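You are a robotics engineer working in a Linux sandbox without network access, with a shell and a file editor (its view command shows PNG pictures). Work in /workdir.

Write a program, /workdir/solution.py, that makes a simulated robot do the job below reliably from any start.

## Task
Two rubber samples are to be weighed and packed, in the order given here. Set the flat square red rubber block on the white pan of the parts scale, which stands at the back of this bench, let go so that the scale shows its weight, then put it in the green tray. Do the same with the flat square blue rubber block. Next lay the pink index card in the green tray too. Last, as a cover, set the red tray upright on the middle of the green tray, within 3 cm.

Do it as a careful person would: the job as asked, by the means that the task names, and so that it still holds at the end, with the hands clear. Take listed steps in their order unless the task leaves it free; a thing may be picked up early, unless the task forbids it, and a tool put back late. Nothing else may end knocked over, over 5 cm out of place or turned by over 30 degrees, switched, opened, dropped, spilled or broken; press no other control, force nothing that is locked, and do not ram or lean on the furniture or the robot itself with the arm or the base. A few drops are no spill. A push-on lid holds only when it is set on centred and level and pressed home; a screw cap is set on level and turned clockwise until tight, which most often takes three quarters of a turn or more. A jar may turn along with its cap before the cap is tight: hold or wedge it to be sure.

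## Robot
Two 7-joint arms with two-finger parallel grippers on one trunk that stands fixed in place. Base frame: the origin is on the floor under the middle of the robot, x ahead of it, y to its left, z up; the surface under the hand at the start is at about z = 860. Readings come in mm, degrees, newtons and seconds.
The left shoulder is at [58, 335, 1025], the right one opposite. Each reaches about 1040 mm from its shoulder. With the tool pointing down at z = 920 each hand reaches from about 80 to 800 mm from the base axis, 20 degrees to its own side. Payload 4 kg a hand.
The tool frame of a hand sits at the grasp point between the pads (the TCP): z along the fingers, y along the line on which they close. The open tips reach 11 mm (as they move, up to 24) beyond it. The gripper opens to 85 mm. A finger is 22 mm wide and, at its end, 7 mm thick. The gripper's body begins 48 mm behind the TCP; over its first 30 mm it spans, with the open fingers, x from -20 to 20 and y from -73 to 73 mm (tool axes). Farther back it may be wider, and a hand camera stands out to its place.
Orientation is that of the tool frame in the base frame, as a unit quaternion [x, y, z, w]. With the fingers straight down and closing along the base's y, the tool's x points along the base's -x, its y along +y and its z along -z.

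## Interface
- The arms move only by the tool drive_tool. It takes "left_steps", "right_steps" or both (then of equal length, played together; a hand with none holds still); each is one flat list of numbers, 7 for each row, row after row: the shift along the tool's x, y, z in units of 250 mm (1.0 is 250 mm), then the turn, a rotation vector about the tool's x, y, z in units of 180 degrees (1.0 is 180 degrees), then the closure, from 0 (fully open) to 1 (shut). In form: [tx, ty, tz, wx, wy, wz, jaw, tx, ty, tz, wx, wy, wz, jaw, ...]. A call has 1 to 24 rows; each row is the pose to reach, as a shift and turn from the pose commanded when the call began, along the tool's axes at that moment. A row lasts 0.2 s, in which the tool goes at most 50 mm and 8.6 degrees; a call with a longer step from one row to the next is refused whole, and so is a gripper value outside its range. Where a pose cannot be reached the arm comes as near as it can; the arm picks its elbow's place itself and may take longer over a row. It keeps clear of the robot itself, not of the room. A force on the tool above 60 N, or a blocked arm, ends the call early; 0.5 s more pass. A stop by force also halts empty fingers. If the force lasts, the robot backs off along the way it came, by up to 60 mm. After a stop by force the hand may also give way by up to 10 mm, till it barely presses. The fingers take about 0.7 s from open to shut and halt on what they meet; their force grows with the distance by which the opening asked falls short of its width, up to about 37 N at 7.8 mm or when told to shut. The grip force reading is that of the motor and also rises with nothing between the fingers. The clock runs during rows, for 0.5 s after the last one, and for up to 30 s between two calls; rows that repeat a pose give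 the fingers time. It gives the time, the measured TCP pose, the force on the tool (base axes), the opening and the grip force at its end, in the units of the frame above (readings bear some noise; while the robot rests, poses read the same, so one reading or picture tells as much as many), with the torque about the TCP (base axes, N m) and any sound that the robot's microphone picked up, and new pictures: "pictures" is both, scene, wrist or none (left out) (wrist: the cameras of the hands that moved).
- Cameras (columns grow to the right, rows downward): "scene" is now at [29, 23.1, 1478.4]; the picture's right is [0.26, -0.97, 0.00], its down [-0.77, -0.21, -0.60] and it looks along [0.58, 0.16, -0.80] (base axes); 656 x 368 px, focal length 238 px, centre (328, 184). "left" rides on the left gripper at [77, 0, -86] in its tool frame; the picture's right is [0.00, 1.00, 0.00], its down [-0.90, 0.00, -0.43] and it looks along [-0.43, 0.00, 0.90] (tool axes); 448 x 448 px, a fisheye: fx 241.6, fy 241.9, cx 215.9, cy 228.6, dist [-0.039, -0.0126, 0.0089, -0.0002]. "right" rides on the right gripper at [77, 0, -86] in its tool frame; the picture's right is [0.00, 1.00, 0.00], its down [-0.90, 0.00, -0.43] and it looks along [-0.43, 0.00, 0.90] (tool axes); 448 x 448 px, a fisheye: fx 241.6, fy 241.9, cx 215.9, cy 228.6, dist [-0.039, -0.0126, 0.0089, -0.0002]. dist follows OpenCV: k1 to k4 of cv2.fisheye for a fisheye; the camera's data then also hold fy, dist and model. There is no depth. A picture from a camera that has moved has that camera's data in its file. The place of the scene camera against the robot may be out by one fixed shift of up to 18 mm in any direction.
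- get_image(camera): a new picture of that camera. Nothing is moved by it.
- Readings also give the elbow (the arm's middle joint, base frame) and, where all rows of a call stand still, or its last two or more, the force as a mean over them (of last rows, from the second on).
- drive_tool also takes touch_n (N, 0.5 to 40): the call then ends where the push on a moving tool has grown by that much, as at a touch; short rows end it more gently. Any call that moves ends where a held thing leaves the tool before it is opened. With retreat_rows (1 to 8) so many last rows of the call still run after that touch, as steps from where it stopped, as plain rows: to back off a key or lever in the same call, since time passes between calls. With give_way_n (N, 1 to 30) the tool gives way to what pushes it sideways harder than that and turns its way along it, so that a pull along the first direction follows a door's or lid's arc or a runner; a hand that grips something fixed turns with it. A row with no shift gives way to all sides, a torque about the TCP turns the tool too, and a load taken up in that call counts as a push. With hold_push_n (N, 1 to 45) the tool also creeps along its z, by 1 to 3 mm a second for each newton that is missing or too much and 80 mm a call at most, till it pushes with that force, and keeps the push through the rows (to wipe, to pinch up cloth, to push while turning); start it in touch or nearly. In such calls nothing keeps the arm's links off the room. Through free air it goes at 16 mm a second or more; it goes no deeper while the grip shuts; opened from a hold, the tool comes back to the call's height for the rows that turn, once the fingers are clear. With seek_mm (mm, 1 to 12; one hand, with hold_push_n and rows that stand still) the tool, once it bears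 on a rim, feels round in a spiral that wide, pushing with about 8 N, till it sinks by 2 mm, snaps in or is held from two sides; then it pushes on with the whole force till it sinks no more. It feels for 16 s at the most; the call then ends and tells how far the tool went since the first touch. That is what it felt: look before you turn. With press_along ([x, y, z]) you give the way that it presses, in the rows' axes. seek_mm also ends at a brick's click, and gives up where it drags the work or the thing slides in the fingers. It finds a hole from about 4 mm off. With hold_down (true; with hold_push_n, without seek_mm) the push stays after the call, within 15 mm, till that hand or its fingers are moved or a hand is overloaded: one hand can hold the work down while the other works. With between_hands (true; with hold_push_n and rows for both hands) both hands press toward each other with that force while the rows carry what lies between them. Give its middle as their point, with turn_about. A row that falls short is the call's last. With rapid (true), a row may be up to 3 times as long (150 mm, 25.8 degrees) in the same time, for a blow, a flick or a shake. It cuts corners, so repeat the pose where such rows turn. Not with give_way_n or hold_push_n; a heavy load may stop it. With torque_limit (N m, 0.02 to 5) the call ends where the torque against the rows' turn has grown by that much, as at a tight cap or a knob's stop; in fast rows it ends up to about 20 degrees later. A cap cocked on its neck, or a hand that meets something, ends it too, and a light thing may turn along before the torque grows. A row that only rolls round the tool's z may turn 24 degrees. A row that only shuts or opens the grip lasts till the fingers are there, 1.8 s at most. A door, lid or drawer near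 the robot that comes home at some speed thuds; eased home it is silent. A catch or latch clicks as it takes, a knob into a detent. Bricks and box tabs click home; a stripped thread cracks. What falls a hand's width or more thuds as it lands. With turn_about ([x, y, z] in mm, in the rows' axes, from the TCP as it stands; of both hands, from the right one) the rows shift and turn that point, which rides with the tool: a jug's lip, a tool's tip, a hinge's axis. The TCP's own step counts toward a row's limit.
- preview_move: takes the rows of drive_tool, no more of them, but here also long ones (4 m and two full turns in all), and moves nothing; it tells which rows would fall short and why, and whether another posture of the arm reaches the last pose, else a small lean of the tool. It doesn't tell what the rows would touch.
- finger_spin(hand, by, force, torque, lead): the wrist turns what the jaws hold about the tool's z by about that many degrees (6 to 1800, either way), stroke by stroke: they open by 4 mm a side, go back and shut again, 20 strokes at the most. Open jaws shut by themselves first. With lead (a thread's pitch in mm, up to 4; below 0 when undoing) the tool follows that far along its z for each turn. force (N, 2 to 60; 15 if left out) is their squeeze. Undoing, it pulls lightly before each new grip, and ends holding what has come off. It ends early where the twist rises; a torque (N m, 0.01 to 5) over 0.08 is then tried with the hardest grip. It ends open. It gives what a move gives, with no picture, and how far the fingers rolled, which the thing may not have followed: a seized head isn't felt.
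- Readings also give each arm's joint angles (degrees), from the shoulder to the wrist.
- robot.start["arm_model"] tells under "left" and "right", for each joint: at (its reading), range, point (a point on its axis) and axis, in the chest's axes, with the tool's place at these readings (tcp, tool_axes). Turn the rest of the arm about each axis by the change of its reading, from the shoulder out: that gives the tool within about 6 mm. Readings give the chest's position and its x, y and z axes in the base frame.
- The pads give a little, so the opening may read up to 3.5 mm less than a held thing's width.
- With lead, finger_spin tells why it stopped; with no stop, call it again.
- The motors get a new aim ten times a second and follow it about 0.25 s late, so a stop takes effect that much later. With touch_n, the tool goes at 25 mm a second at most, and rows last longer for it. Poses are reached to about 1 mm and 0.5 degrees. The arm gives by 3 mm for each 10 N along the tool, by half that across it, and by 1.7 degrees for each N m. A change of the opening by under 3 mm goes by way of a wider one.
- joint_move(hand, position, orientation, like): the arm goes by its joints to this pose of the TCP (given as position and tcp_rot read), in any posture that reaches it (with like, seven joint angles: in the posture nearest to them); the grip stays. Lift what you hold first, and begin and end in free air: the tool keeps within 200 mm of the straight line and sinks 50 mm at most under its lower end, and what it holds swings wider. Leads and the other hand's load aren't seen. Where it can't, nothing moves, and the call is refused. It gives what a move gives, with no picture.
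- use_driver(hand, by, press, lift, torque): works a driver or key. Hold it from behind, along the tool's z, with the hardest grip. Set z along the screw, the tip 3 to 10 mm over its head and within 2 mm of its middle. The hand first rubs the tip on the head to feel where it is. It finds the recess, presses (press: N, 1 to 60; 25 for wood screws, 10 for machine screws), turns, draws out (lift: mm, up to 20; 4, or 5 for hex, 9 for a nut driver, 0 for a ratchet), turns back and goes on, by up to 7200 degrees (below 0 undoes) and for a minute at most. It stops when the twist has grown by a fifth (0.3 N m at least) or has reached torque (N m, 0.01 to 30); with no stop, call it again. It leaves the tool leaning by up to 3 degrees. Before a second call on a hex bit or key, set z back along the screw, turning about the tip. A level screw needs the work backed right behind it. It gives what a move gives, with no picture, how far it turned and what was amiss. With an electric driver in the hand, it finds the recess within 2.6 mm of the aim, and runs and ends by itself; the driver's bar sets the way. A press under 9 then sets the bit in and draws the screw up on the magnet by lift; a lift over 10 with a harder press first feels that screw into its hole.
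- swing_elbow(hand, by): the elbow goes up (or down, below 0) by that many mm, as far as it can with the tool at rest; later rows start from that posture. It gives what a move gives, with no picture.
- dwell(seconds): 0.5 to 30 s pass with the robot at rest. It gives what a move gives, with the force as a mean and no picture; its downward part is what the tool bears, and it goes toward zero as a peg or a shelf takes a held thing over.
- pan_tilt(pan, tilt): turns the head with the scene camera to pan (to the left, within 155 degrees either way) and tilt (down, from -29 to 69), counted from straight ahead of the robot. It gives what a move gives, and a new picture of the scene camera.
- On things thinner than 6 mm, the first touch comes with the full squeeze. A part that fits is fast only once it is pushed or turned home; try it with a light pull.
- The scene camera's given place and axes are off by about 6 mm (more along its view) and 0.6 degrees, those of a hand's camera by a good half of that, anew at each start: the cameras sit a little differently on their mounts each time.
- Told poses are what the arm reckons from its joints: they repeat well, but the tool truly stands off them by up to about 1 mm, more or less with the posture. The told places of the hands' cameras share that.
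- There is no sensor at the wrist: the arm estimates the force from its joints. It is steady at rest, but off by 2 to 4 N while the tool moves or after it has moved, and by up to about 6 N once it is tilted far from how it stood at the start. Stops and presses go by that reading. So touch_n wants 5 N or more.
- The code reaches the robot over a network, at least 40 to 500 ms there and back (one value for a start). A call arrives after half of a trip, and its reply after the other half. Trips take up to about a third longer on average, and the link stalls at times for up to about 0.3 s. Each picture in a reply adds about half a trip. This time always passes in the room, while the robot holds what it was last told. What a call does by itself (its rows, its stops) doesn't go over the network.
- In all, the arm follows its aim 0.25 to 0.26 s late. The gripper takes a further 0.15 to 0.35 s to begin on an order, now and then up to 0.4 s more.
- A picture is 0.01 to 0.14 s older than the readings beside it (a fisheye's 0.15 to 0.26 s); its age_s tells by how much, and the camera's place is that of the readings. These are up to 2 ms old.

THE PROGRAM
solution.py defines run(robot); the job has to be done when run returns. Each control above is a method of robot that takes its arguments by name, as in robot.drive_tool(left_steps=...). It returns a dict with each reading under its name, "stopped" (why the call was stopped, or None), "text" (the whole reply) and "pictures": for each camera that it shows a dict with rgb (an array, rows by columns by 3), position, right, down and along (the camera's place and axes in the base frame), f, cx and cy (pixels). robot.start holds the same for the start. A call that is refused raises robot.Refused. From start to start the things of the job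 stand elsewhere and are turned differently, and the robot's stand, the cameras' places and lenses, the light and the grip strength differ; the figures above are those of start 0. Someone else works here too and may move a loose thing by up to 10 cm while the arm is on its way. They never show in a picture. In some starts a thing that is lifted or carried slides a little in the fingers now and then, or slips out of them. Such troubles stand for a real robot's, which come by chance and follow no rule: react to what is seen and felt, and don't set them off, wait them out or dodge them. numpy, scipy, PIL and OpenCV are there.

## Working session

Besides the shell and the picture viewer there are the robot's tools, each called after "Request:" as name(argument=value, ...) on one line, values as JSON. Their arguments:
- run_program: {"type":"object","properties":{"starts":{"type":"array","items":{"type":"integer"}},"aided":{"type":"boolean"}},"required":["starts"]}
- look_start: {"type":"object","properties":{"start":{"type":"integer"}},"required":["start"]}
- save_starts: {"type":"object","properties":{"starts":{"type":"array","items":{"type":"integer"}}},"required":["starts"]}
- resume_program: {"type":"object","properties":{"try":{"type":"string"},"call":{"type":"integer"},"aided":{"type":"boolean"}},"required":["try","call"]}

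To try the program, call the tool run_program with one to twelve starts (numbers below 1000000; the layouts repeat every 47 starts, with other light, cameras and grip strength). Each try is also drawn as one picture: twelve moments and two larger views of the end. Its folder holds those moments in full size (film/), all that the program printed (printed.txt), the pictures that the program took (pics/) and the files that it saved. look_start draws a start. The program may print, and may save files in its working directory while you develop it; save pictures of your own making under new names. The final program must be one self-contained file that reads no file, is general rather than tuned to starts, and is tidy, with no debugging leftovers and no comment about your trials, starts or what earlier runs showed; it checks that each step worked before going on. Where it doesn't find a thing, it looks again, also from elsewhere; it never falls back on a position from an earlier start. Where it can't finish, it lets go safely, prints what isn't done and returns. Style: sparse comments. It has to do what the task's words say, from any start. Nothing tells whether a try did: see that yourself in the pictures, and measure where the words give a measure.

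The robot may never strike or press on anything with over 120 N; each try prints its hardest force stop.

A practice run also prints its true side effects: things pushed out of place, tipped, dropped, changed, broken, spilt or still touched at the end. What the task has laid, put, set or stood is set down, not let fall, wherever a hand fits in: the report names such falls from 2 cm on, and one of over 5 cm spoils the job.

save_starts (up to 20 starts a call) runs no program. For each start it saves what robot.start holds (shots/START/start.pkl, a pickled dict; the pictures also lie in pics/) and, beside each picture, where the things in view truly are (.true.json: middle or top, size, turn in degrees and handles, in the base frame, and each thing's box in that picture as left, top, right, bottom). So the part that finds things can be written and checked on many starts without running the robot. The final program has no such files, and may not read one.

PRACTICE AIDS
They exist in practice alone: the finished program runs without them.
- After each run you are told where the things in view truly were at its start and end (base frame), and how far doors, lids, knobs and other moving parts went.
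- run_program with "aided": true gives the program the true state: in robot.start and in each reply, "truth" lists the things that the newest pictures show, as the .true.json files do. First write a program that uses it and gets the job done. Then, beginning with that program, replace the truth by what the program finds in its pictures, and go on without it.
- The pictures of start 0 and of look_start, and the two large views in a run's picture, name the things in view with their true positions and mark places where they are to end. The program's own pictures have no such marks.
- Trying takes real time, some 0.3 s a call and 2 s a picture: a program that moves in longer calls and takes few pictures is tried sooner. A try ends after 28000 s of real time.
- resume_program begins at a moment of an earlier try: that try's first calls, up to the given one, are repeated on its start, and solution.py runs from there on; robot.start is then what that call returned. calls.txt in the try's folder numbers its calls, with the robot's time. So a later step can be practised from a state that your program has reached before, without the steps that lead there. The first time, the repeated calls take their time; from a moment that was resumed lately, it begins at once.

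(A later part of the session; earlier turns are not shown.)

View /workdir/dev/sc0.png

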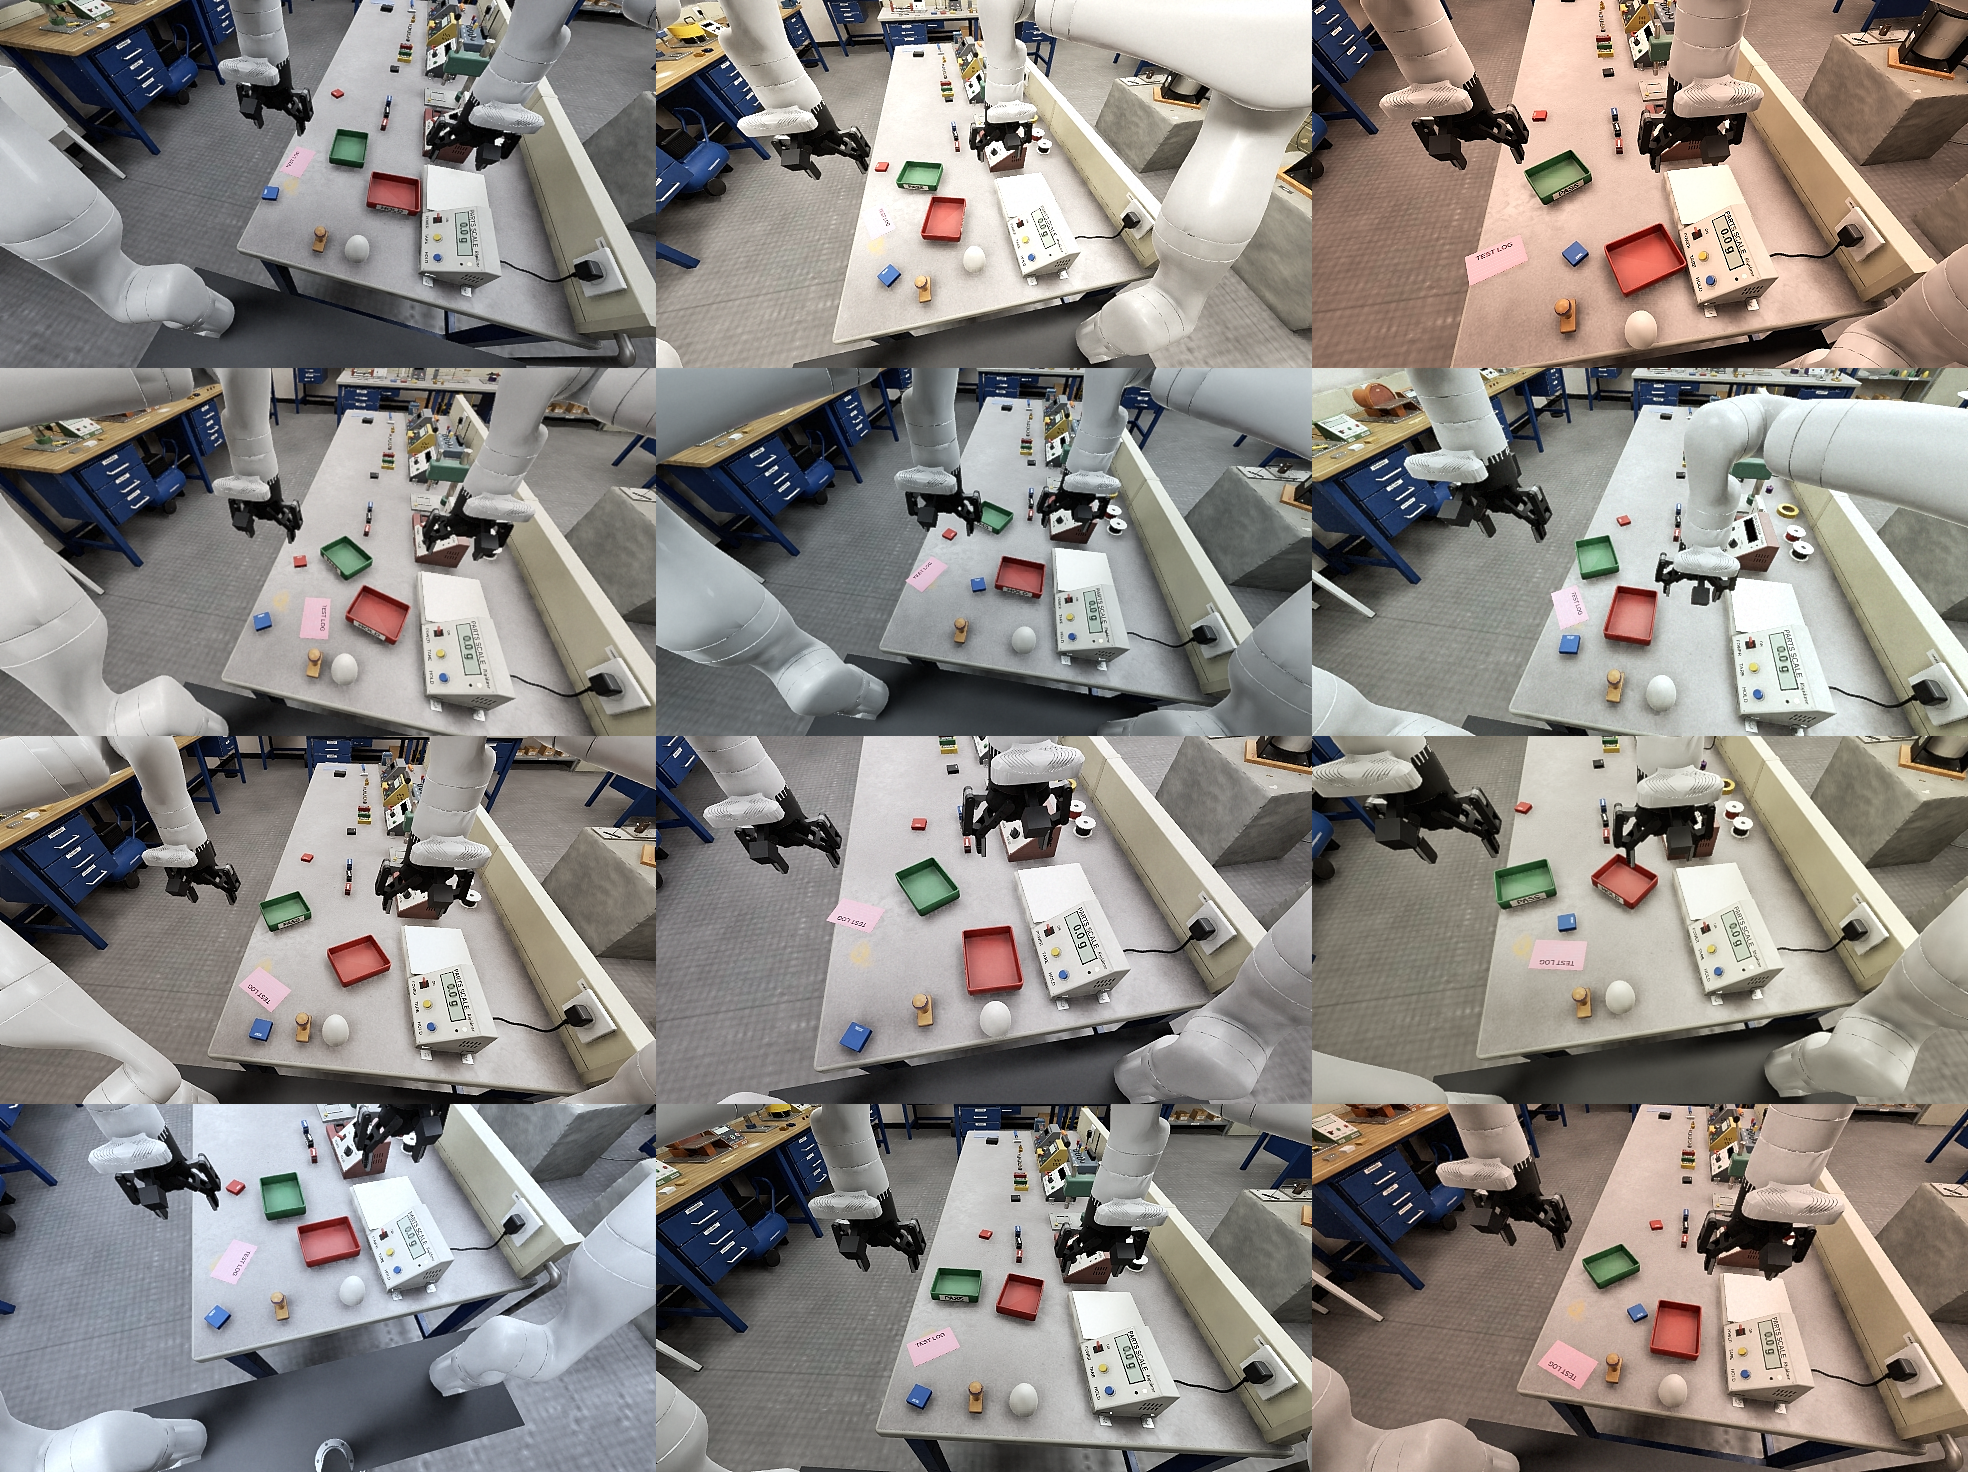

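View /workdir/dev/sc1.png

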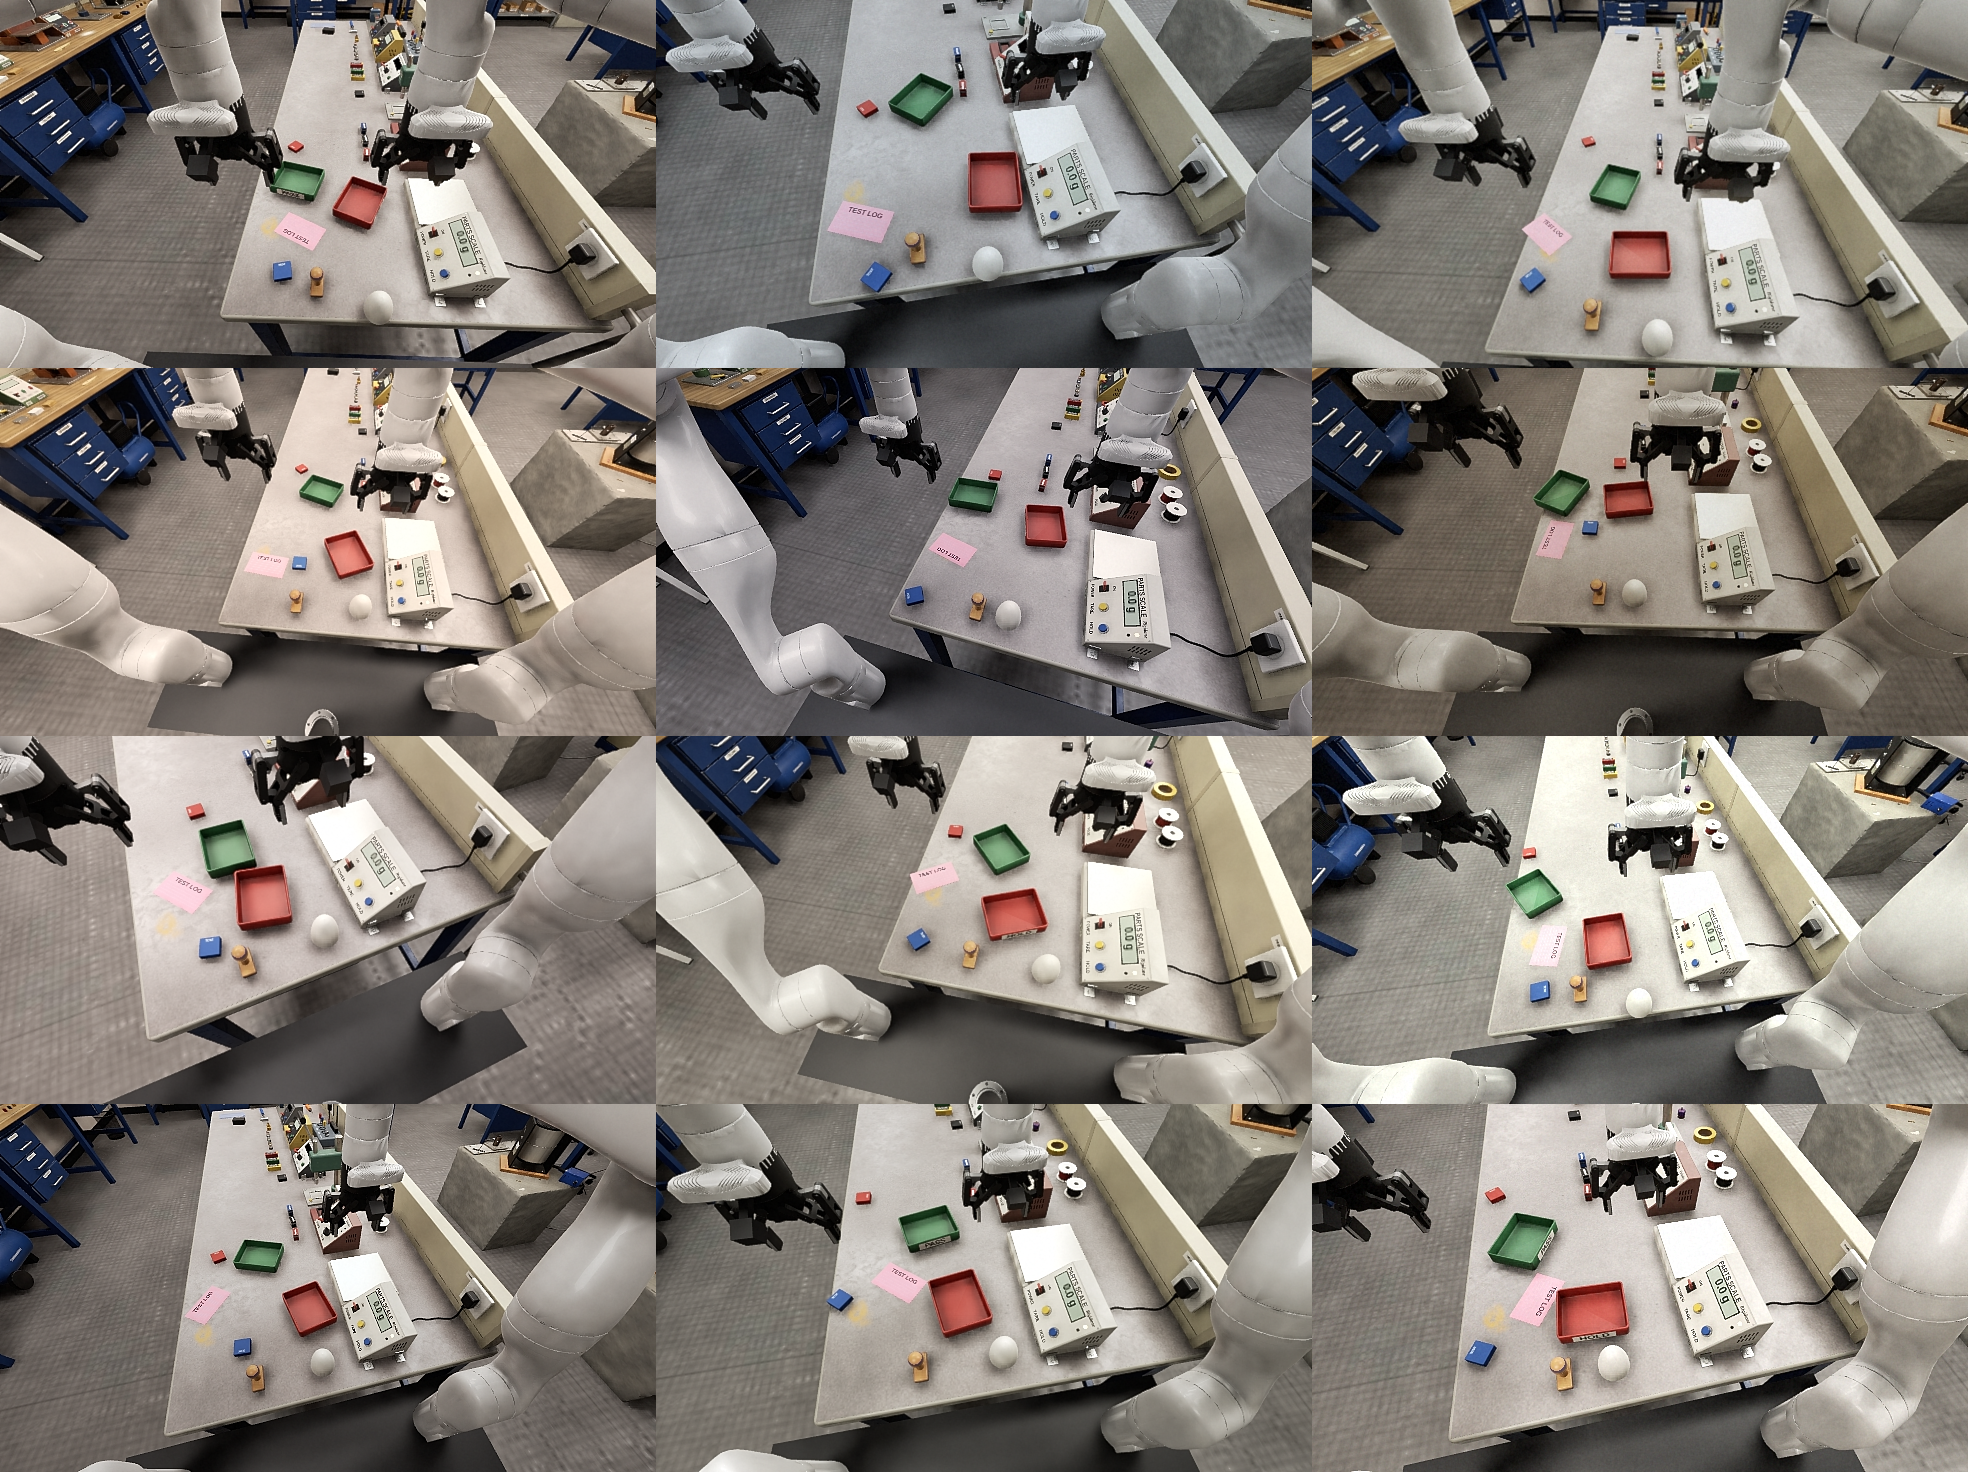

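```bash
cd /workdir; cat > dev/base.py <<'E'
import math
import numpy as np
import cv2
from scipy.spatial.transform import Rotation as Rot

def down(yaw, tilt=0.0, toward=0.0):
    c, s = math.cos(math.radians(yaw)), math.sin(math.radians(yaw))
    R = np.array([[-c, -s, 0], [-s, c, 0], [0, 0, -1.0]])
    a = math.radians(toward)
    return Rot.from_rotvec(math.radians(tilt) * np.array([math.sin(a), -math.cos(a), 0])).as_matrix() @ R

class Hand:
    def __init__(self, robot, side):
        self.robot, self.side = robot, side
        self.last = robot.start
        self.jaw = 1 - robot.start[side + '_opening'] / 85.2
        self.jaw = min(max(self.jaw, 0), 1)
    def pose(self):
        return np.array(self.last[self.side + '_position']), Rot.from_quat(self.last[self.side + '_tcp_rot']).as_matrix()
    def show(self, tag):
        r = self.last; s = self.side
        print(tag, 't', r['time'], r[s + '_position'], r[s + '_tcp_rot'], 'F', r[s + '_contact_force'], 'open', r[s + '_opening'], r[s + '_grasp_force'], 'q', r[s + '_joint angles'], 'stop', r['stopped'])
    def move(self, p=None, R=None, jaw=None, step=45, hold=0, **kw):
        if jaw is not None: self.jaw = jaw
        p0, R0 = self.pose()
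        p = p0 if p is None else np.array(p, float); R = R0 if R is None else R
        while True:
            p0, R0 = self.pose()
            d = R0.T @ (p - p0); w = Rot.from_matrix(R0.T @ R).as_rotvec(degrees=True)
            n = max(1, math.ceil(max(np.linalg.norm(d) / step, np.linalg.norm(w) / 8)))
            rows = [[*(d * k / n / 250), *(w * k / n / 180), self.jaw] for k in list(range(1, n + 1)) + [n] * hold][:24]
            self.last = self.robot.drive_tool(**{self.side + '_steps': [float(v) for r in rows for v in r]}, **kw)
            if n <= 24 or self.last['stopped']: return self.last
    def turn(self, y0, y1, p):
        p0, _ = self.pose()
        self.move((p0 + np.array(p)) / 2, down((y0 + y1) / 2))
        self.move(p, down(y1))
def thing(r, name):
    return [t for t in r['truth'] if t['name'] == name]
E
cat > dev/e1.py <<'E'
def run(robot):
    print(type(robot.start['truth']), [m for m in dir(robot) if not m.startswith('_')])
    L = Hand(robot, 'left'); Rh = Hand(robot, 'right')
    card = thing(robot.start, 'index card')[0]
    green = thing(robot.start, 'green parts tray')[0]
    red = thing(robot.start, 'red parts tray')[0]
    Rh.move([330, -520, 1200]); Rh.show('park')
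    print(Rh.last['text'])
    c = np.array(card['centre']); yaw = (card['yaw'] - 60) % 180 + 60
    L.turn(0, yaw, [c[0], c[1], 1050]); L.show('above')
    robot.get_image(camera='left')
    L.move([c[0], c[1], 960]); L.show('above'); robot.get_image(camera='left')
    L.move([c[0], c[1], 890]); L.show('above'); robot.get_image(camera='left')
    L.move([c[0], c[1], 865], step=3, touch_n=5); L.show('touch'); print(L.last['text'])
    for w in (80, 76, 72, 68):
        L.move(jaw=1 - w / 85, hold=3); L.show(f'w{w}')
    r = robot.get_image(camera='left'); print(thing(r, 'index card'))
    L.move([c[0], c[1], 950], step=15); L.show('lift')
    r = robot.get_image(camera='left'); print(thing(r, 'index card'))
    robot.get_image(camera='scene')
    print(robot.preview_move(left_steps=[-3, 0, 0, 0, 0, 0, 0.2]))
E
cat dev/base.py dev/e1.py > solution.py
```

```text
(no output)
```

Request:
run_program(starts=[3], aided=true)

```text
start 3: the program ran to its end; ended at 27 s after 18 calls; force stops 0; side effects: test card is still touched; picture: runs/005_start3/film.png
truly, at the start (base frame, mm): rubber sample middle [559.0, 229.0, 868.0], turned -69.0 degrees; parts scale pan top [485.0, -255.0, 898.0], turned 180.0 degrees; green parts tray middle [604.0, 77.0, 877.0], turned -132.0 degrees; rubber sample middle [322.0, 270.0, 868.0], turned -58.0 degrees; index card middle [368.0, 128.0, 861.0], turned -173.0 degrees; red parts tray middle [407.0, -43.0, 877.0], turned -110.0 degrees; parts scale power switch middle [358.0, -188.0, 927.0], turned to 44.0 degrees (shut 0.0, open 44.0); parts scale tare button middle [305.0, -189.0, 917.0], slid to -0.0 (shut 0.0, open 3.0); parts scale load cell middle [485.0, -255.0, 895.0], slid to 0.0 (shut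 -1.0, open 4.0); parts scale hold button middle [252.0, -189.0, 917.0], slid to -0.0 (shut 0.0, open 3.0); rubber stamp middle [240.0, 100.0, 899.0], turned 180.0 degrees; servo tester pulse dial middle [693.0, -186.0, 921.0], turned to 0.0 degrees (shut 0.0, open 100.0); nose cone middle [240.0, 27.0, 897.0], turned 177.0 degrees; parts scale cord middle [295.0, -414.0, 874.0]; parts scale plug middle [285.0, -496.0, 960.0], turned 180.0 degrees; servo tester middle [770.0, -230.0, 920.0], turned 180.0 degrees
truly, at the end (base frame, mm): rubber sample middle [559.0, 229.0, 868.0], turned -69.0 degrees; parts scale pan top [485.0, -255.0, 898.0], turned 180.0 degrees; green parts tray middle [604.0, 77.0, 877.0], turned -132.0 degrees; rubber sample middle [322.0, 270.0, 868.0], turned -58.0 degrees; index card middle [366.0, 129.0, 932.0], turned -173.0 degrees; red parts tray middle [407.0, -43.0, 877.0], turned -110.0 degrees; rubber stamp middle [240.0, 100.0, 899.0], turned 180.0 degrees; nose cone middle [240.0, 27.0, 897.0], turned 177.0 degrees; parts scale plug middle [285.0, -496.0, 960.0], turned 180.0 degrees; parts scale power switch middle [358.0, -188.0, 927.0], turned to 44.0 degrees (shut 0.0, open 44.0); parts scale tare button middle [305.0, -189.0, 917.0], slid to -0.0 (shut 0.0, open 3.0); parts scale hold button middle [252.0, -189.0, 917.0], slid to -0.0 (shut 0.0, open 3.0); parts scale cord middle [295.0, -414.0, 874.0]; parts scale load cell middle [485.0, -255.0, 895.0], slid to 0.0 (shut -1.0, open 4.0); servo middle [760.0, 17.0, 878.0], turned 175.0 degrees
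truly, parts that move: parts scale power switch turns from 0 (shut) to 44 (open) degrees: 44 at the start, 44 to 44 on the way, 44 at the end; parts scale tare button slides from 0 (shut) to 3 (open) mm: -0 at the start, -0 to -0 on the way, -0 at the end; parts scale load cell slides from -1 (shut) to 4 (open) mm: 0 at the start, 0 to 0 on the way, 0 at the end; parts scale hold button slides from 0 (shut) to 3 (open) mm: -0 at the start, -0 to -0 on the way, -0 at the end; servo tester pulse dial turns from 0 (shut) to 100 (open) degrees: 0 at the start, 0 to 0 on the way, 0 at the end
 robot's body; short by 355.0 mm and 0.0 degrees; another posture of the arm reaches the last pose)", 'truth': [{'name': 'rubber sample', 'centre': [559.0, 229.0, 868.0], 'size': [44.0, 44.0, 16.0], 'yaw': -69.0, 'tilt': 0, 'foot_top_z': [860.0, 876.0]}, {'name': 'parts scale pan', 'top': [485.0, -255.0, 898.0], 'size': [166.0, 166.0], 'yaw': 180.0}, {'name': 'green parts tray', 'centre': [604.0, 77.0, 877.0], 'size': [150.0, 120.0, 35.0], 'yaw': -132.0, 'tilt': 0, 'foot_top_z': [860.0, 895.0]}, {'name': 'rubber sample', 'centre': [322.0, 270.0, 868.0], 'size': [44.0, 44.0, 16.0], 'yaw': -58.0, 'tilt': 0, 'foot_top_z': [860.0, 876.0]}, {'name': 'index card', 'centre': [366.0, 129.0, 932.0], 'size': [127.0, 76.0, 2.0], 'yaw': -173.0, 'tilt': 0, 'foot_top_z': [931.0, 933.0]}, {'name': 'red parts tray', 'centre': [407.0, -43.0, 877.0], 'size': [150.0, 120.0, 35.0], 'yaw': -110.0, 'tilt': 0, 'foot_top_z': [860.0, 895.0]}, {'name': 'rubber stamp', 'centre': [240.0, 100.0, 899.0], 'size': [62.0, 32.0, 78.0], 'yaw': 180.0, 'tilt': 0, 'foot_top_z': [860.0, 938.0], 'handles': [[240.0, 100.0, 921.0]]}, {'name': 'nose cone', 'centre': [240.0, 27.0, 897.0], 'size': [64.0, 61.0, 74.0], 'yaw': 177.0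, 'tilt': 0, 'foot_top_z': [860.0, 934.0]}, {'name': 'parts scale plug', 'centre': [285.0, -496.0, 960.0], 'size': [36.0, 40.0, 43.0], 'yaw': 180.0, 'tilt': 90, 'foot_top_z': [940.0, 980.0]}, {'name': 'parts scale power switch', 'centre': [358.0, -188.0, 927.0], 'handles': [[358.0, -187.0, 932.0]], 'moves': 'turns', 'axis': [1.0, 0.0, 0.0], 'pivot': [358.0, -192.0, 913.0], 'now': 44.0, 'shut_open': [0.0, 44.0]}, {'name': 'parts scale tare button', 'centre': [305.0, -189.0, 917.0], 'handles': [[305.0, -186.0, 920.0]], 'moves': 'slides', 'axis': [0.0, -0.62, -0.79], 'now': -0.0, 'shut_open': [0.0, 3.0]}, {'name': 'parts scale hold button', 'centre': [252.0, -189.0, 917.0], 'handles': [[252.0, -186.0, 920.0]], 'moves': 'slides', 'axis': [0.0, -0.62, -0.79], 'now': -0.0, 'shut_open': [0.0, 3.0]}, {'name': 'parts scale cord', 'centre': [295.0, -414.0, 874.0], 'corners': [[286.0, -485.0, 916.0], [305.0, -303.0, 872.0], [305.0, -303.0, 872.0], [284.0, -485.0, 894.0]], 'top_z': 930.0}, {'name': 'parts scale load cell', 'centre': [485.0, -255.0, 895.0], 'moves': 'slides', 'axis': [0.0, 0.0, -1.0], 'now': 0.0, 'shut_open': [-1.0, 4.0]}, {'name': 'servo', 'centre': [760.0, 17.0, 878.0], 'size': [54.0, 20.0, 36.0], 'yaw': 175.0, 'tilt': 0, 'foot_top_z': [860.0, 896.0]}], 'pictures': {}}
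```

```bash
cd /workdir; cut -c1-420 runs/005_start3/printed.txt | head -70; ls runs/005_start3 runs/005_start3/*/; cat runs/005_start3/calls.txt | cut -c1-200 | head -8
```

```text
<class 'list'> ['Refused', 'start']
park t 4.3 [330.6, -520.7, 1200.0] [0.002, 1.0, 0.002, 0.002] F [2.1, -0.4, 2.0] open 85.2 0.1 q [-91.0, 32.3, -107.1, 73.5, 33.5, 112.7, 175.4] stop None
time: 4.3
left_position: [399.1, 228.2, 1132.4]
left_tcp_rot: [-0.002, 1.0, -0.001, 0.001]
left_contact_force: [2.4, -1.3, 1.6]
left_moment: [0.37, 0.32, -0.07]
left_opening: 85.2
left_grasp_force: 0.0
left_joint angles: [-40.7, 19.1, -79.5, 83.4, 18.7, 92.7, 142.5]
left_elbow: [152.9, 423.9, 1424.0]
right_position: [330.6, -520.7, 1200.0]
right_tcp_rot: [0.002, 1.0, 0.002, 0.002]
right_contact_force: [2.1, -0.4, 2.0]
right_moment: [-0.03, 0.31, -0.08]
right_opening: 85.2
right_grasp_force: 0.1
right_joint angles: [-91.0, 32.3, -107.1, 73.5, 33.5, 112.7, 175.4]
right_elbow: [42.2, -548.9, 1384.0]
right joints allow a turn about the tool's z of: [360.0, 0.0]
chest position: [-0.1, -0.2, 1024.8]
chest axes: [[1.0, -0.0001, 0.0], [0.0001, 1.0, 0.0], [0.0, 0.0, 1.0]]
head pan, tilt: [11.8, 45.8]
above t 10.4 [367.9, 127.6, 1050.6] [0.998, 0.062, -0.001, 0.0] F [2.1, -2.6, 0.5] open 85.2 0.0 q [2.4, 11.9, -37.5, 95.0, 7.4, 75.7, -48.3] stop None
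above t 12.0 [368.1, 128.2, 960.4] [0.998, 0.061, -0.001, 0.0] F [2.1, -0.1, 0.2] open 85.2 0.1 q [3.3, 17.9, -38.0, 106.5, 12.5, 60.0, -53.2] stop None
above t 13.3 [367.7, 128.2, 889.3] [0.998, 0.061, -0.002, 0.0] F [2.6, -3.1, 0.1] open 85.2 0.0 q [7.4, 24.3, -34.1, 113.6, 18.1, 47.6, -58.5] stop None
touch t 15.9 [368.4, 128.3, 871.2] [0.998, 0.061, 0.0, 0.001] F [1.9, 1.1, 1.9] open 85.2 0.1 q [8.6, 26.1, -32.6, 115.1, 19.8, 44.2, -60.0] stop stopped in row 9 (left hand): the force on the tool changed by as much as was asked; the commanded pose now lies on the row's line, as far along as the tool got
time: 15.9
left_position: [368.4, 128.3, 871.2]
left_tcp_rot: [0.998, 0.061, 0.0, 0.001]
left_contact_force: [1.9, 1.1, 1.9]
left_moment: [-0.18, 0.29, 0.05]
left_opening: 85.2
left_grasp_force: 0.1
left_joint angles: [8.6, 26.1, -32.6, 115.1, 19.8, 44.2, -60.0]
left_elbow: [241.0, 309.1, 1404.0]
right_position: [330.3, -519.7, 1200.0]
right_tcp_rot: [0.001, 1.0, 0.0, 0.001]
right_contact_force: [3.0, 0.1, 0.0]
right_moment: [0.0, 0.26, -0.16]
right_opening: 85.2
right_grasp_force: 0.0
right_joint angles: [-90.9, 32.1, -107.0, 73.6, 33.5, 112.7, 175.4]
right_elbow: [43.0, -548.0, 1384.0]
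left joints allow a turn about the tool's z of: [290.0, -210.0]
chest position: [-0.1, -0.1, 1024.8]
chest axes: [[1.0, 0.0, 0.0], [0.0, 1.0, 0.0], [0.0, 0.0, 1.0]]
head pan, tilt: [11.8, 45.8]
stopped in row 9 (left hand): the force on the tool changed by as much as was asked; the commanded pose now lies on the row's line, as far along as the tool got
w80 t 17.8 [368.4, 127.9, 872.5] [0.998, 0.061, 0.0, 0.001] F [-0.1, 0.4, 5.4] open 81.1 2.3 q [8.6, 25.9, -32.7, 115.0, 19.6, 44.4, -59.9] stop None
w76 t 20.3 [368.8, 127.8, 873.8] [0.998, 0.06, 0.001, 0.001] F [1.0, 0.0, 7.1] open 78.5 3.9 q [8.6, 25.8, -32.8, 114.9, 19.6, 44.5, -59.8] stop stopped in row 4 (left hand): the held thing left the tool; the commanded pose is now the measured one
w72 t 22.5 [369.2, 128.1, 874.9] [0.998, 0.059, 0.002, 0.001] F [1.0, -0.2, 10.0] open 76.1 10.2 q [8.5, 25.6, -32.8, 114.9, 19.6, 44.7, -59.6] stop None
w68 t 24.1 [369.2, 128.2, 875.1] [0.998, 0.059, 0.002, 0.001] F [1.3, -0.5, 10.4] open 76.1 19.7 q [8.4, 25.6, -32.9, 114.9, 19.6, 44.7, -59.6] stop None
[{'name': 'index card', 'centre': [368.0, 129.0, 861.0], 'size': [127.0, 76.0, 2.0], 'yaw': -173.0, 'tilt': 0, 'foot_top_z': [860.0, 862.0]}]
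lift t 26.1 [367.4, 128.2, 946.6] [0.998, 0.059, 0.002, 0.001] F [2.3, -0.7, 1.6] open 76.1 19.5 q [5.0, 18.3, -36.0, 108.5, 12.8, 56.9, -53.4] stop None
[{'name': 'index card', 'centre': [367.0, 129.0, 932.0], 'size': [127.0, 76.0, 2.0], 'yaw': -173.0, 'tilt': 0, 'foot_top_z': [931.0, 934.0]}]
{'stopped': None, 'text': "left hand would fall short: row 1 (row 1: the arm would meet the robot's body; short by 355.0 mm and 0.0 degrees; another posture of the arm reaches the last pose)", 'left hand would fall short': "row 1 (row 1: the arm would meet the robot's body; short by 355.0 mm and 0.0 degrees; another posture of the arm reaches the last pose)", 'truth': [{'name': 'rubber sample', 'centre': [559.0, 229.
runs/005_start3:
calls.txt
film
film.png
pics
printed.txt
solution.py

runs/005_start3/film/:
00_0s.png
01_7s.png
02_7s.png
03_13s.png
04_13s.png
05_20s.png
06_20s.png
07_26s.png
08_26s.png
09_27s.png
10_27s.png
11_27s.png

runs/005_start3/pics/:
000_left.json
000_left.png
000_right.json
000_right.png
000_scene.json
000_scene.png
005_left.json
005_left.png
007_left.json
007_left.png
010_left.json
010_left.png
017_left.json
017_left.png
020_left.json
020_left.png
021_scene.json
021_scene.png
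1 4.3 s drive_tool
2 7.4 s drive_tool
3 10.4 s drive_tool
4 10.6 s get_image
5 12.0 s drive_tool
6 12.1 s get_image
7 13.3 s drive_tool
8 13.5 s get_image
```

View /workdir/runs/005_start3/film.png

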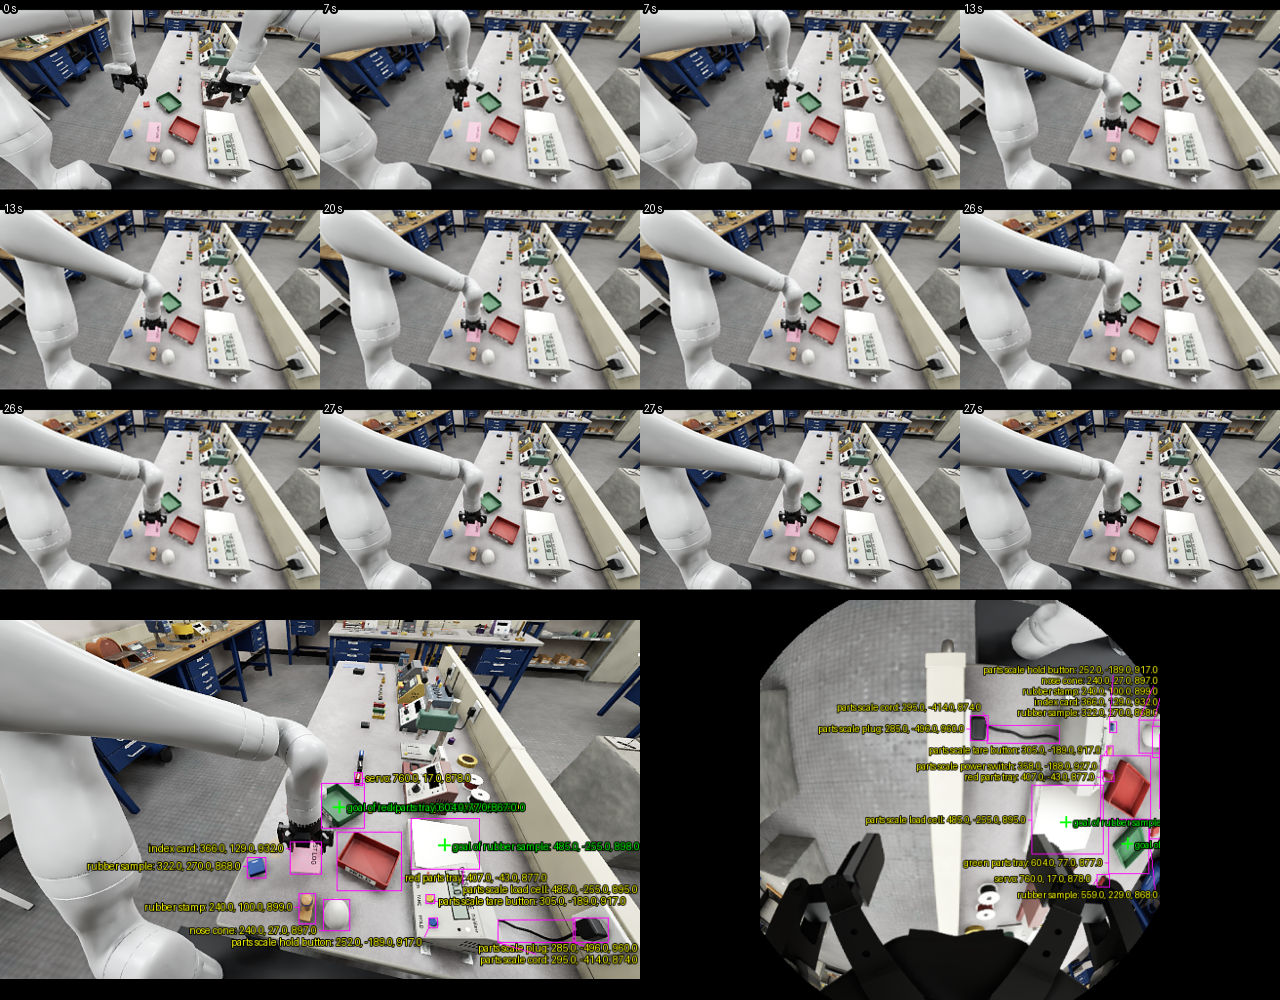

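```bash
cd /workdir; cat > dev/mont.py <<'E'
import sys
from PIL import Image, ImageDraw
out=sys.argv[1]; cols=int(sys.argv[2]); sc=float(sys.argv[3]); fs=sys.argv[4:]
ims=[Image.open(f).convert('RGB') for f in fs]
ims=[i.resize((int(i.width*sc),int(i.height*sc)),Image.LANCZOS) for i in ims]
w=max(i.width for i in ims); h=max(i.height for i in ims)
M=Image.new('RGB',(w*cols,h*((len(ims)+cols-1)//cols)))
for k,(i,f) in enumerate(zip(ims,fs)):
    ImageDraw.Draw(i).text((2,2),'/'.join(f.split('/')[1::2]),fill=(255,255,0))
    M.paste(i,(k%cols*w,k//cols*h))
M.save(out)
E
python3 dev/mont.py dev/m.png 2 1.5 runs/005_start3/pics/{005,007,010,020}_left.png
```

```text
(no output)
```

View /workdir/dev/m.png

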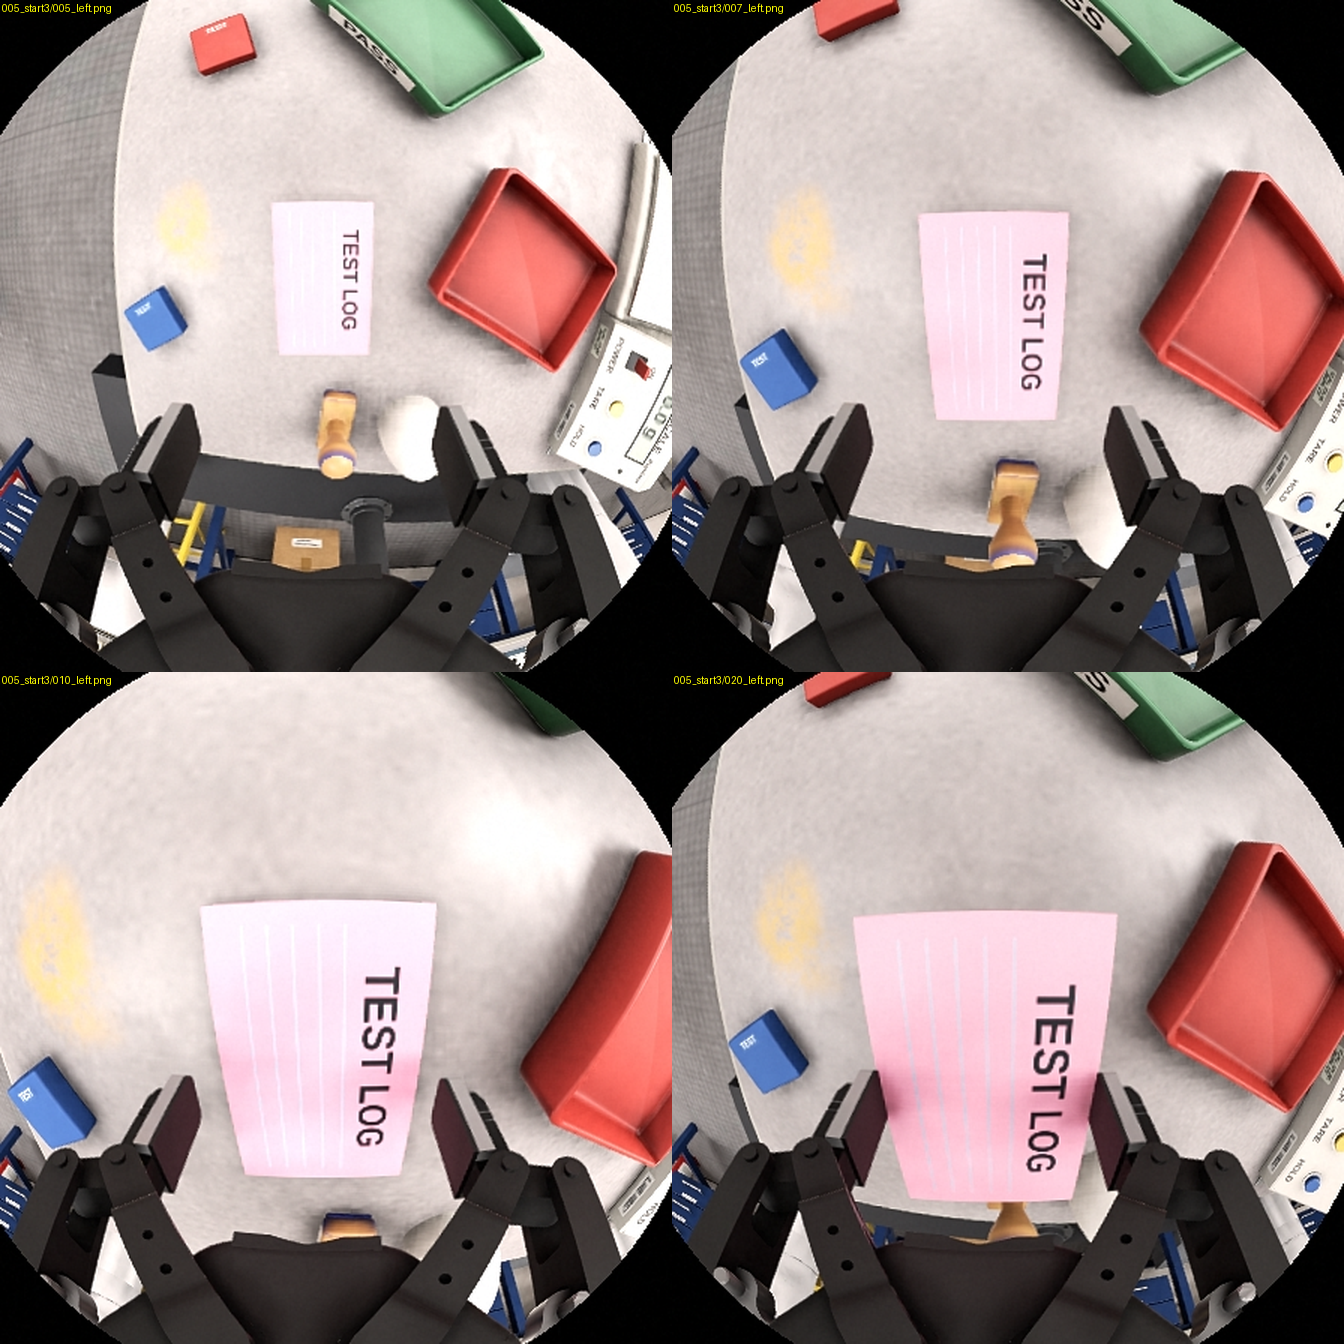

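```bash
cd /workdir; cat > dev/p0_head.py <<'E'
"""Weighs two rubber blocks, packs them and an index card in the green tray, and covers it with the red tray.

Lengths are mm, angles degrees, and poses 4 x 4 matrices in the base frame. The left hand does the work.
"""
import itertools
import math

import cv2
import numpy as np
from scipy import ndimage
from scipy.optimize import least_squares
from scipy.spatial.transform import Rotation

BENCH = 860.0
SHOULDER = np.array([60.0, 335.0, 1025.0])
WRIST_TO_TCP = 309.5
NEAREST, FARTHEST = 275.0, 722.0
FULL_OPENING = 85.0


class Setback(Exception):
    """A step went wrong in a way that a fresh look and another attempt may cure."""


# ---------------------------------------------------------------- geometry

def pose(position=(0, 0, 0), yaw=0.0, turn=None):
    T = np.eye(4)
    T[:3, :3] = Rotation.from_rotvec((0, 0, yaw) if turn is None else turn, degrees=True).as_matrix()
    T[:3, 3] = position
    return T


def shifted(T, by):
    T = T.copy()
    T[..., :3, 3] += by
    return T


def apply(T, points):
    return points @ np.swapaxes(T[..., :3, :3], -1, -2) + T[..., None, :3, 3]


def inverse(T):
    return np.linalg.inv(T)


def norm(v):
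    return np.linalg.norm(v, axis=-1)


def yaw_of(T):
    return np.degrees(np.arctan2(T[..., 1, 0], T[..., 0, 0]))


def tilt_of(T):
    return np.degrees(np.arccos(np.clip(np.abs(T[..., 2, 2]), 0, 1)))


def wrap(angle, period=360.0):
    return (angle + period / 2) % period - period / 2


def difference(A, B):
    """Distance and angle between two poses."""
    return norm(A[:3, 3] - B[:3, 3]), math.degrees(Rotation.from_matrix(A[:3, :3].T @ B[:3, :3]).magnitude())


def leaning(lean):
    """The rotation that swings a downward axis by |lean| toward the horizontal direction of lean."""
    lean = np.asarray(lean, float)
    axis = np.stack([lean[..., 1], -lean[..., 0], np.zeros(lean.shape[:-1])], -1)
    return Rotation.from_rotvec(axis.reshape(-1, 3), degrees=True).as_matrix().reshape(lean.shape[:-1] + (3, 3))


def tool_pose(q):
    """Tool pose from (x, y, z, heading, lean x, lean y); at heading 0 the camera is on the robot's side."""
    q = np.asarray(q, float)
    c, s = np.cos(np.radians(q[..., 3])), np.sin(np.radians(q[..., 3]))
    T = np.zeros(q.shape[:-1] + (4, 4))
    T[..., 0, 0], T[..., 0, 1], T[..., 1, 0], T[..., 1, 1], T[..., 2, 2], T[..., 3, 3] = -c, -s, -s, c, -1, 1
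    T[..., :3, :3] = leaning(q[..., 4:]) @ T[..., :3, :3]
    T[..., :3, 3] = q[..., :3]
    return T


def wrist_offset(T):
    return T[..., :3, 3] - WRIST_TO_TCP * T[..., :3, 2] - SHOULDER


def azimuth(T):
    offset = wrist_offset(T)
    return np.degrees(np.arctan2(offset[..., 1], offset[..., 0]))


def tool_coordinates(T, near=None):
    """Inverse of tool_pose. The heading is the one within the last joint's travel, or the one nearest to near."""
    z = T[..., :3, 2]
    flat = np.maximum(norm(z[..., :2]), 1e-9)
    lean = z[..., :2] * (np.degrees(np.arctan2(flat, -z[..., 2])) / flat)[..., None]
    level = leaning(-lean) @ T[..., :3, :3]
    near = azimuth(T) + 180 if near is None else near
    heading = near + wrap(yaw_of(level) + 180 - near)
    return np.concatenate([T[..., :3, 3], np.asarray(heading)[..., None], lean], -1)


def within_reach(T, farthest=FARTHEST, most=60.0):
    """The poses, leant outward about the TCP just as far as the arm needs to reach them."""
    T = np.array(T)
    stack = T.reshape(-1, 4, 4)
    for _ in range(int(most * 2)):
        offset = wrist_offset(stack)
        over = (norm(offset) > farthest) & (tilt_of(stack) < 62)
        if not over.any():
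            break
        outward = offset[over, :2] / norm(offset[over, :2])[:, None]
        stack[over, :3, :3] = leaning(outward * 0.5) @ stack[over, :3, :3]
    return T


E
cat > dev/p2_arm.py <<'E'
# ---------------------------------------------------------------- motion

def measured_pose(reply, side):
    T = np.eye(4)
    T[:3, :3] = Rotation.from_quat(reply[side + "_tcp_rot"]).as_matrix()
    T[:3, 3] = reply[side + "_position"]
    return T


def rows_for(origin, poses, closure):
    steps = inverse(origin) @ np.asarray(poses)
    turns = Rotation.from_matrix(steps[:, :3, :3]).as_rotvec(degrees=True)
    return np.column_stack([steps[:, :3, 3] / 250, turns / 180, np.full(len(steps), closure)]).ravel().tolist()


def interpolate(a, b, step, turn=6.0):
    """Poses from tool coordinates a (left out) to b, in steps of at most step mm and turn degrees."""
    farthest = max(FARTHEST, *norm(wrist_offset(tool_pose([a, b])))) + 0.5
    count = max(1, math.ceil(max(norm(b[:3] - a[:3]) / step, norm(b[3:] - a[3:]) / turn)))
    while True:
        poses = within_reach(tool_pose(np.linspace(a, b, count + 1)), farthest)
        if max(difference(A, B)[1] for A, B in zip(poses, poses[1:])) < 8:
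            return poses[1:]
        count += 1 + count // 3


class Arm:
    def __init__(self, robot):
        self.robot = robot
        self.reply = robot.start
        self.closure = float(np.clip(1 - self.opening / FULL_OPENING, 0, 1))
        self.heading = azimuth(self.pose) + 180 - self.reply["left_joint angles"][6]

    @property
    def pose(self):
        return measured_pose(self.reply, "left")

    @property
    def coordinates(self):
        return tool_coordinates(self.pose, self.heading)

    @property
    def opening(self):
        return self.reply["left_opening"]

    def drive(self, rows, **options):
        self.reply = self.robot.drive_tool(left_steps=rows, **options)
        return self.reply["stopped"]

    def path(self, waypoints, step, turn=6.0):
        coordinates = [self.coordinates] + [tool_coordinates(T) for T in waypoints]
        return np.concatenate([interpolate(a, b, step, turn) for a, b in zip(coordinates, coordinates[1:])])

    def move(self, *waypoints, step=40.0, turn=6.0, **options):
        """Goes through the waypoints; returns why the arm stopped on the way, or None."""
        poses = self.path(waypoints, step, turn)
        poses = np.concatenate([poses, poses[-1:], poses[-1:]])
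        for part in np.array_split(poses, math.ceil(len(poses) / 20)):
            stopped = self.drive(rows_for(self.pose, part, self.closure), **options)
            self.heading = tool_coordinates(self.pose, self.heading)[3]
            if stopped:
                return stopped
            distance, angle = difference(self.pose, part[-1])
            if distance > 8 or angle > 4:
                return "out of reach"
        return None

    def can_follow(self, *waypoints):
        poses = self.path(waypoints, 60.0, 12.0)
        poses = poses[np.unique(np.linspace(0, len(poses) - 1, 24).round().astype(int))]
        reply = self.robot.preview_move(left_steps=rows_for(self.pose, poses, self.closure))
        return "fall short" not in reply["text"]

    def set_opening(self, width):
        self.closure = float(np.clip(1 - width / FULL_OPENING, 0, 1))
        for _ in range(3):
            if not self.drive([0, 0, 0, 0, 0, 0, self.closure] * 3):
                break

    def park_right_hand(self):
        start = tool_coordinates(measured_pose(self.reply, "right"), near=0.0)
        raised = np.array([start[0], start[1], max(start[2], 1150.0), start[3], 0, 0])
        for a, b in (start, raised), (raised, np.array([300.0, -580.0, 1200.0, -90.0, 0, 0])):
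            poses = tool_pose(np.linspace(a, b, 2 + int(max(norm(b[:3] - a[:3]) / 30, norm(b[3:] - a[3:]) / 6))))
            self.reply = self.robot.drive_tool(right_steps=rows_for(poses[0], poses[1:25], 0.0))


E
cat > dev/e2.py <<'E'
import pickle, time
def run(robot):
    arm = Arm(robot); log = [robot.start]
    def show(tag, s):
        r = arm.reply
        print(tag, r['time'], r['left_position'], 'D %.0f' % norm(wrist_offset(arm.pose)), r['left_joint angles'], r['left_elbow'], s)
    arm.park_right_hand(); print(arm.reply['right_position'], arm.reply['right_joint angles'])
    for q in ([400,170,1090,70,0,0],[400,-130,1100,150,0,0],[380,170,1060,250,0,0],[640,130,1070,180,20,0]):
        T = within_reach(tool_pose(q))
        s = arm.move(T); show(str(q), s)
        r = robot.get_image(camera='left'); log.append({**arm.reply, **r})
    print(r.keys())
    s = arm.move(tool_pose([300,480,1150,200,0,0])); show('aside', s)
    log.append(robot.pan_tilt(pan=0, tilt=52))
    pickle.dump(log, open('log.pkl','wb'))
    for D in (715, 725, 730, 734, 738):
        R = tool_pose([0,0,0,180,55,0]); p = SHOULDER + np.array([0.985,-0.16,0.06])/norm(np.array([0.985,-0.16,0.06]))*D + WRIST_TO_TCP*R[:3,2] + [0,0,60]
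        T = shifted(R, p)
        t0=time.time(); rep = robot.preview_move(left_steps=rows_for(arm.pose, [T], 0)); print(rep['text'], time.time()-t0)
        s = arm.move(T); show('far %.0f'%norm(wrist_offset(T)), s); print(difference(arm.pose, T), arm.reply['text'].split('\n')[-1])
E
cat dev/p0_head.py dev/p2_arm.py dev/e2.py > solution.py
```

```text
(no output)
```

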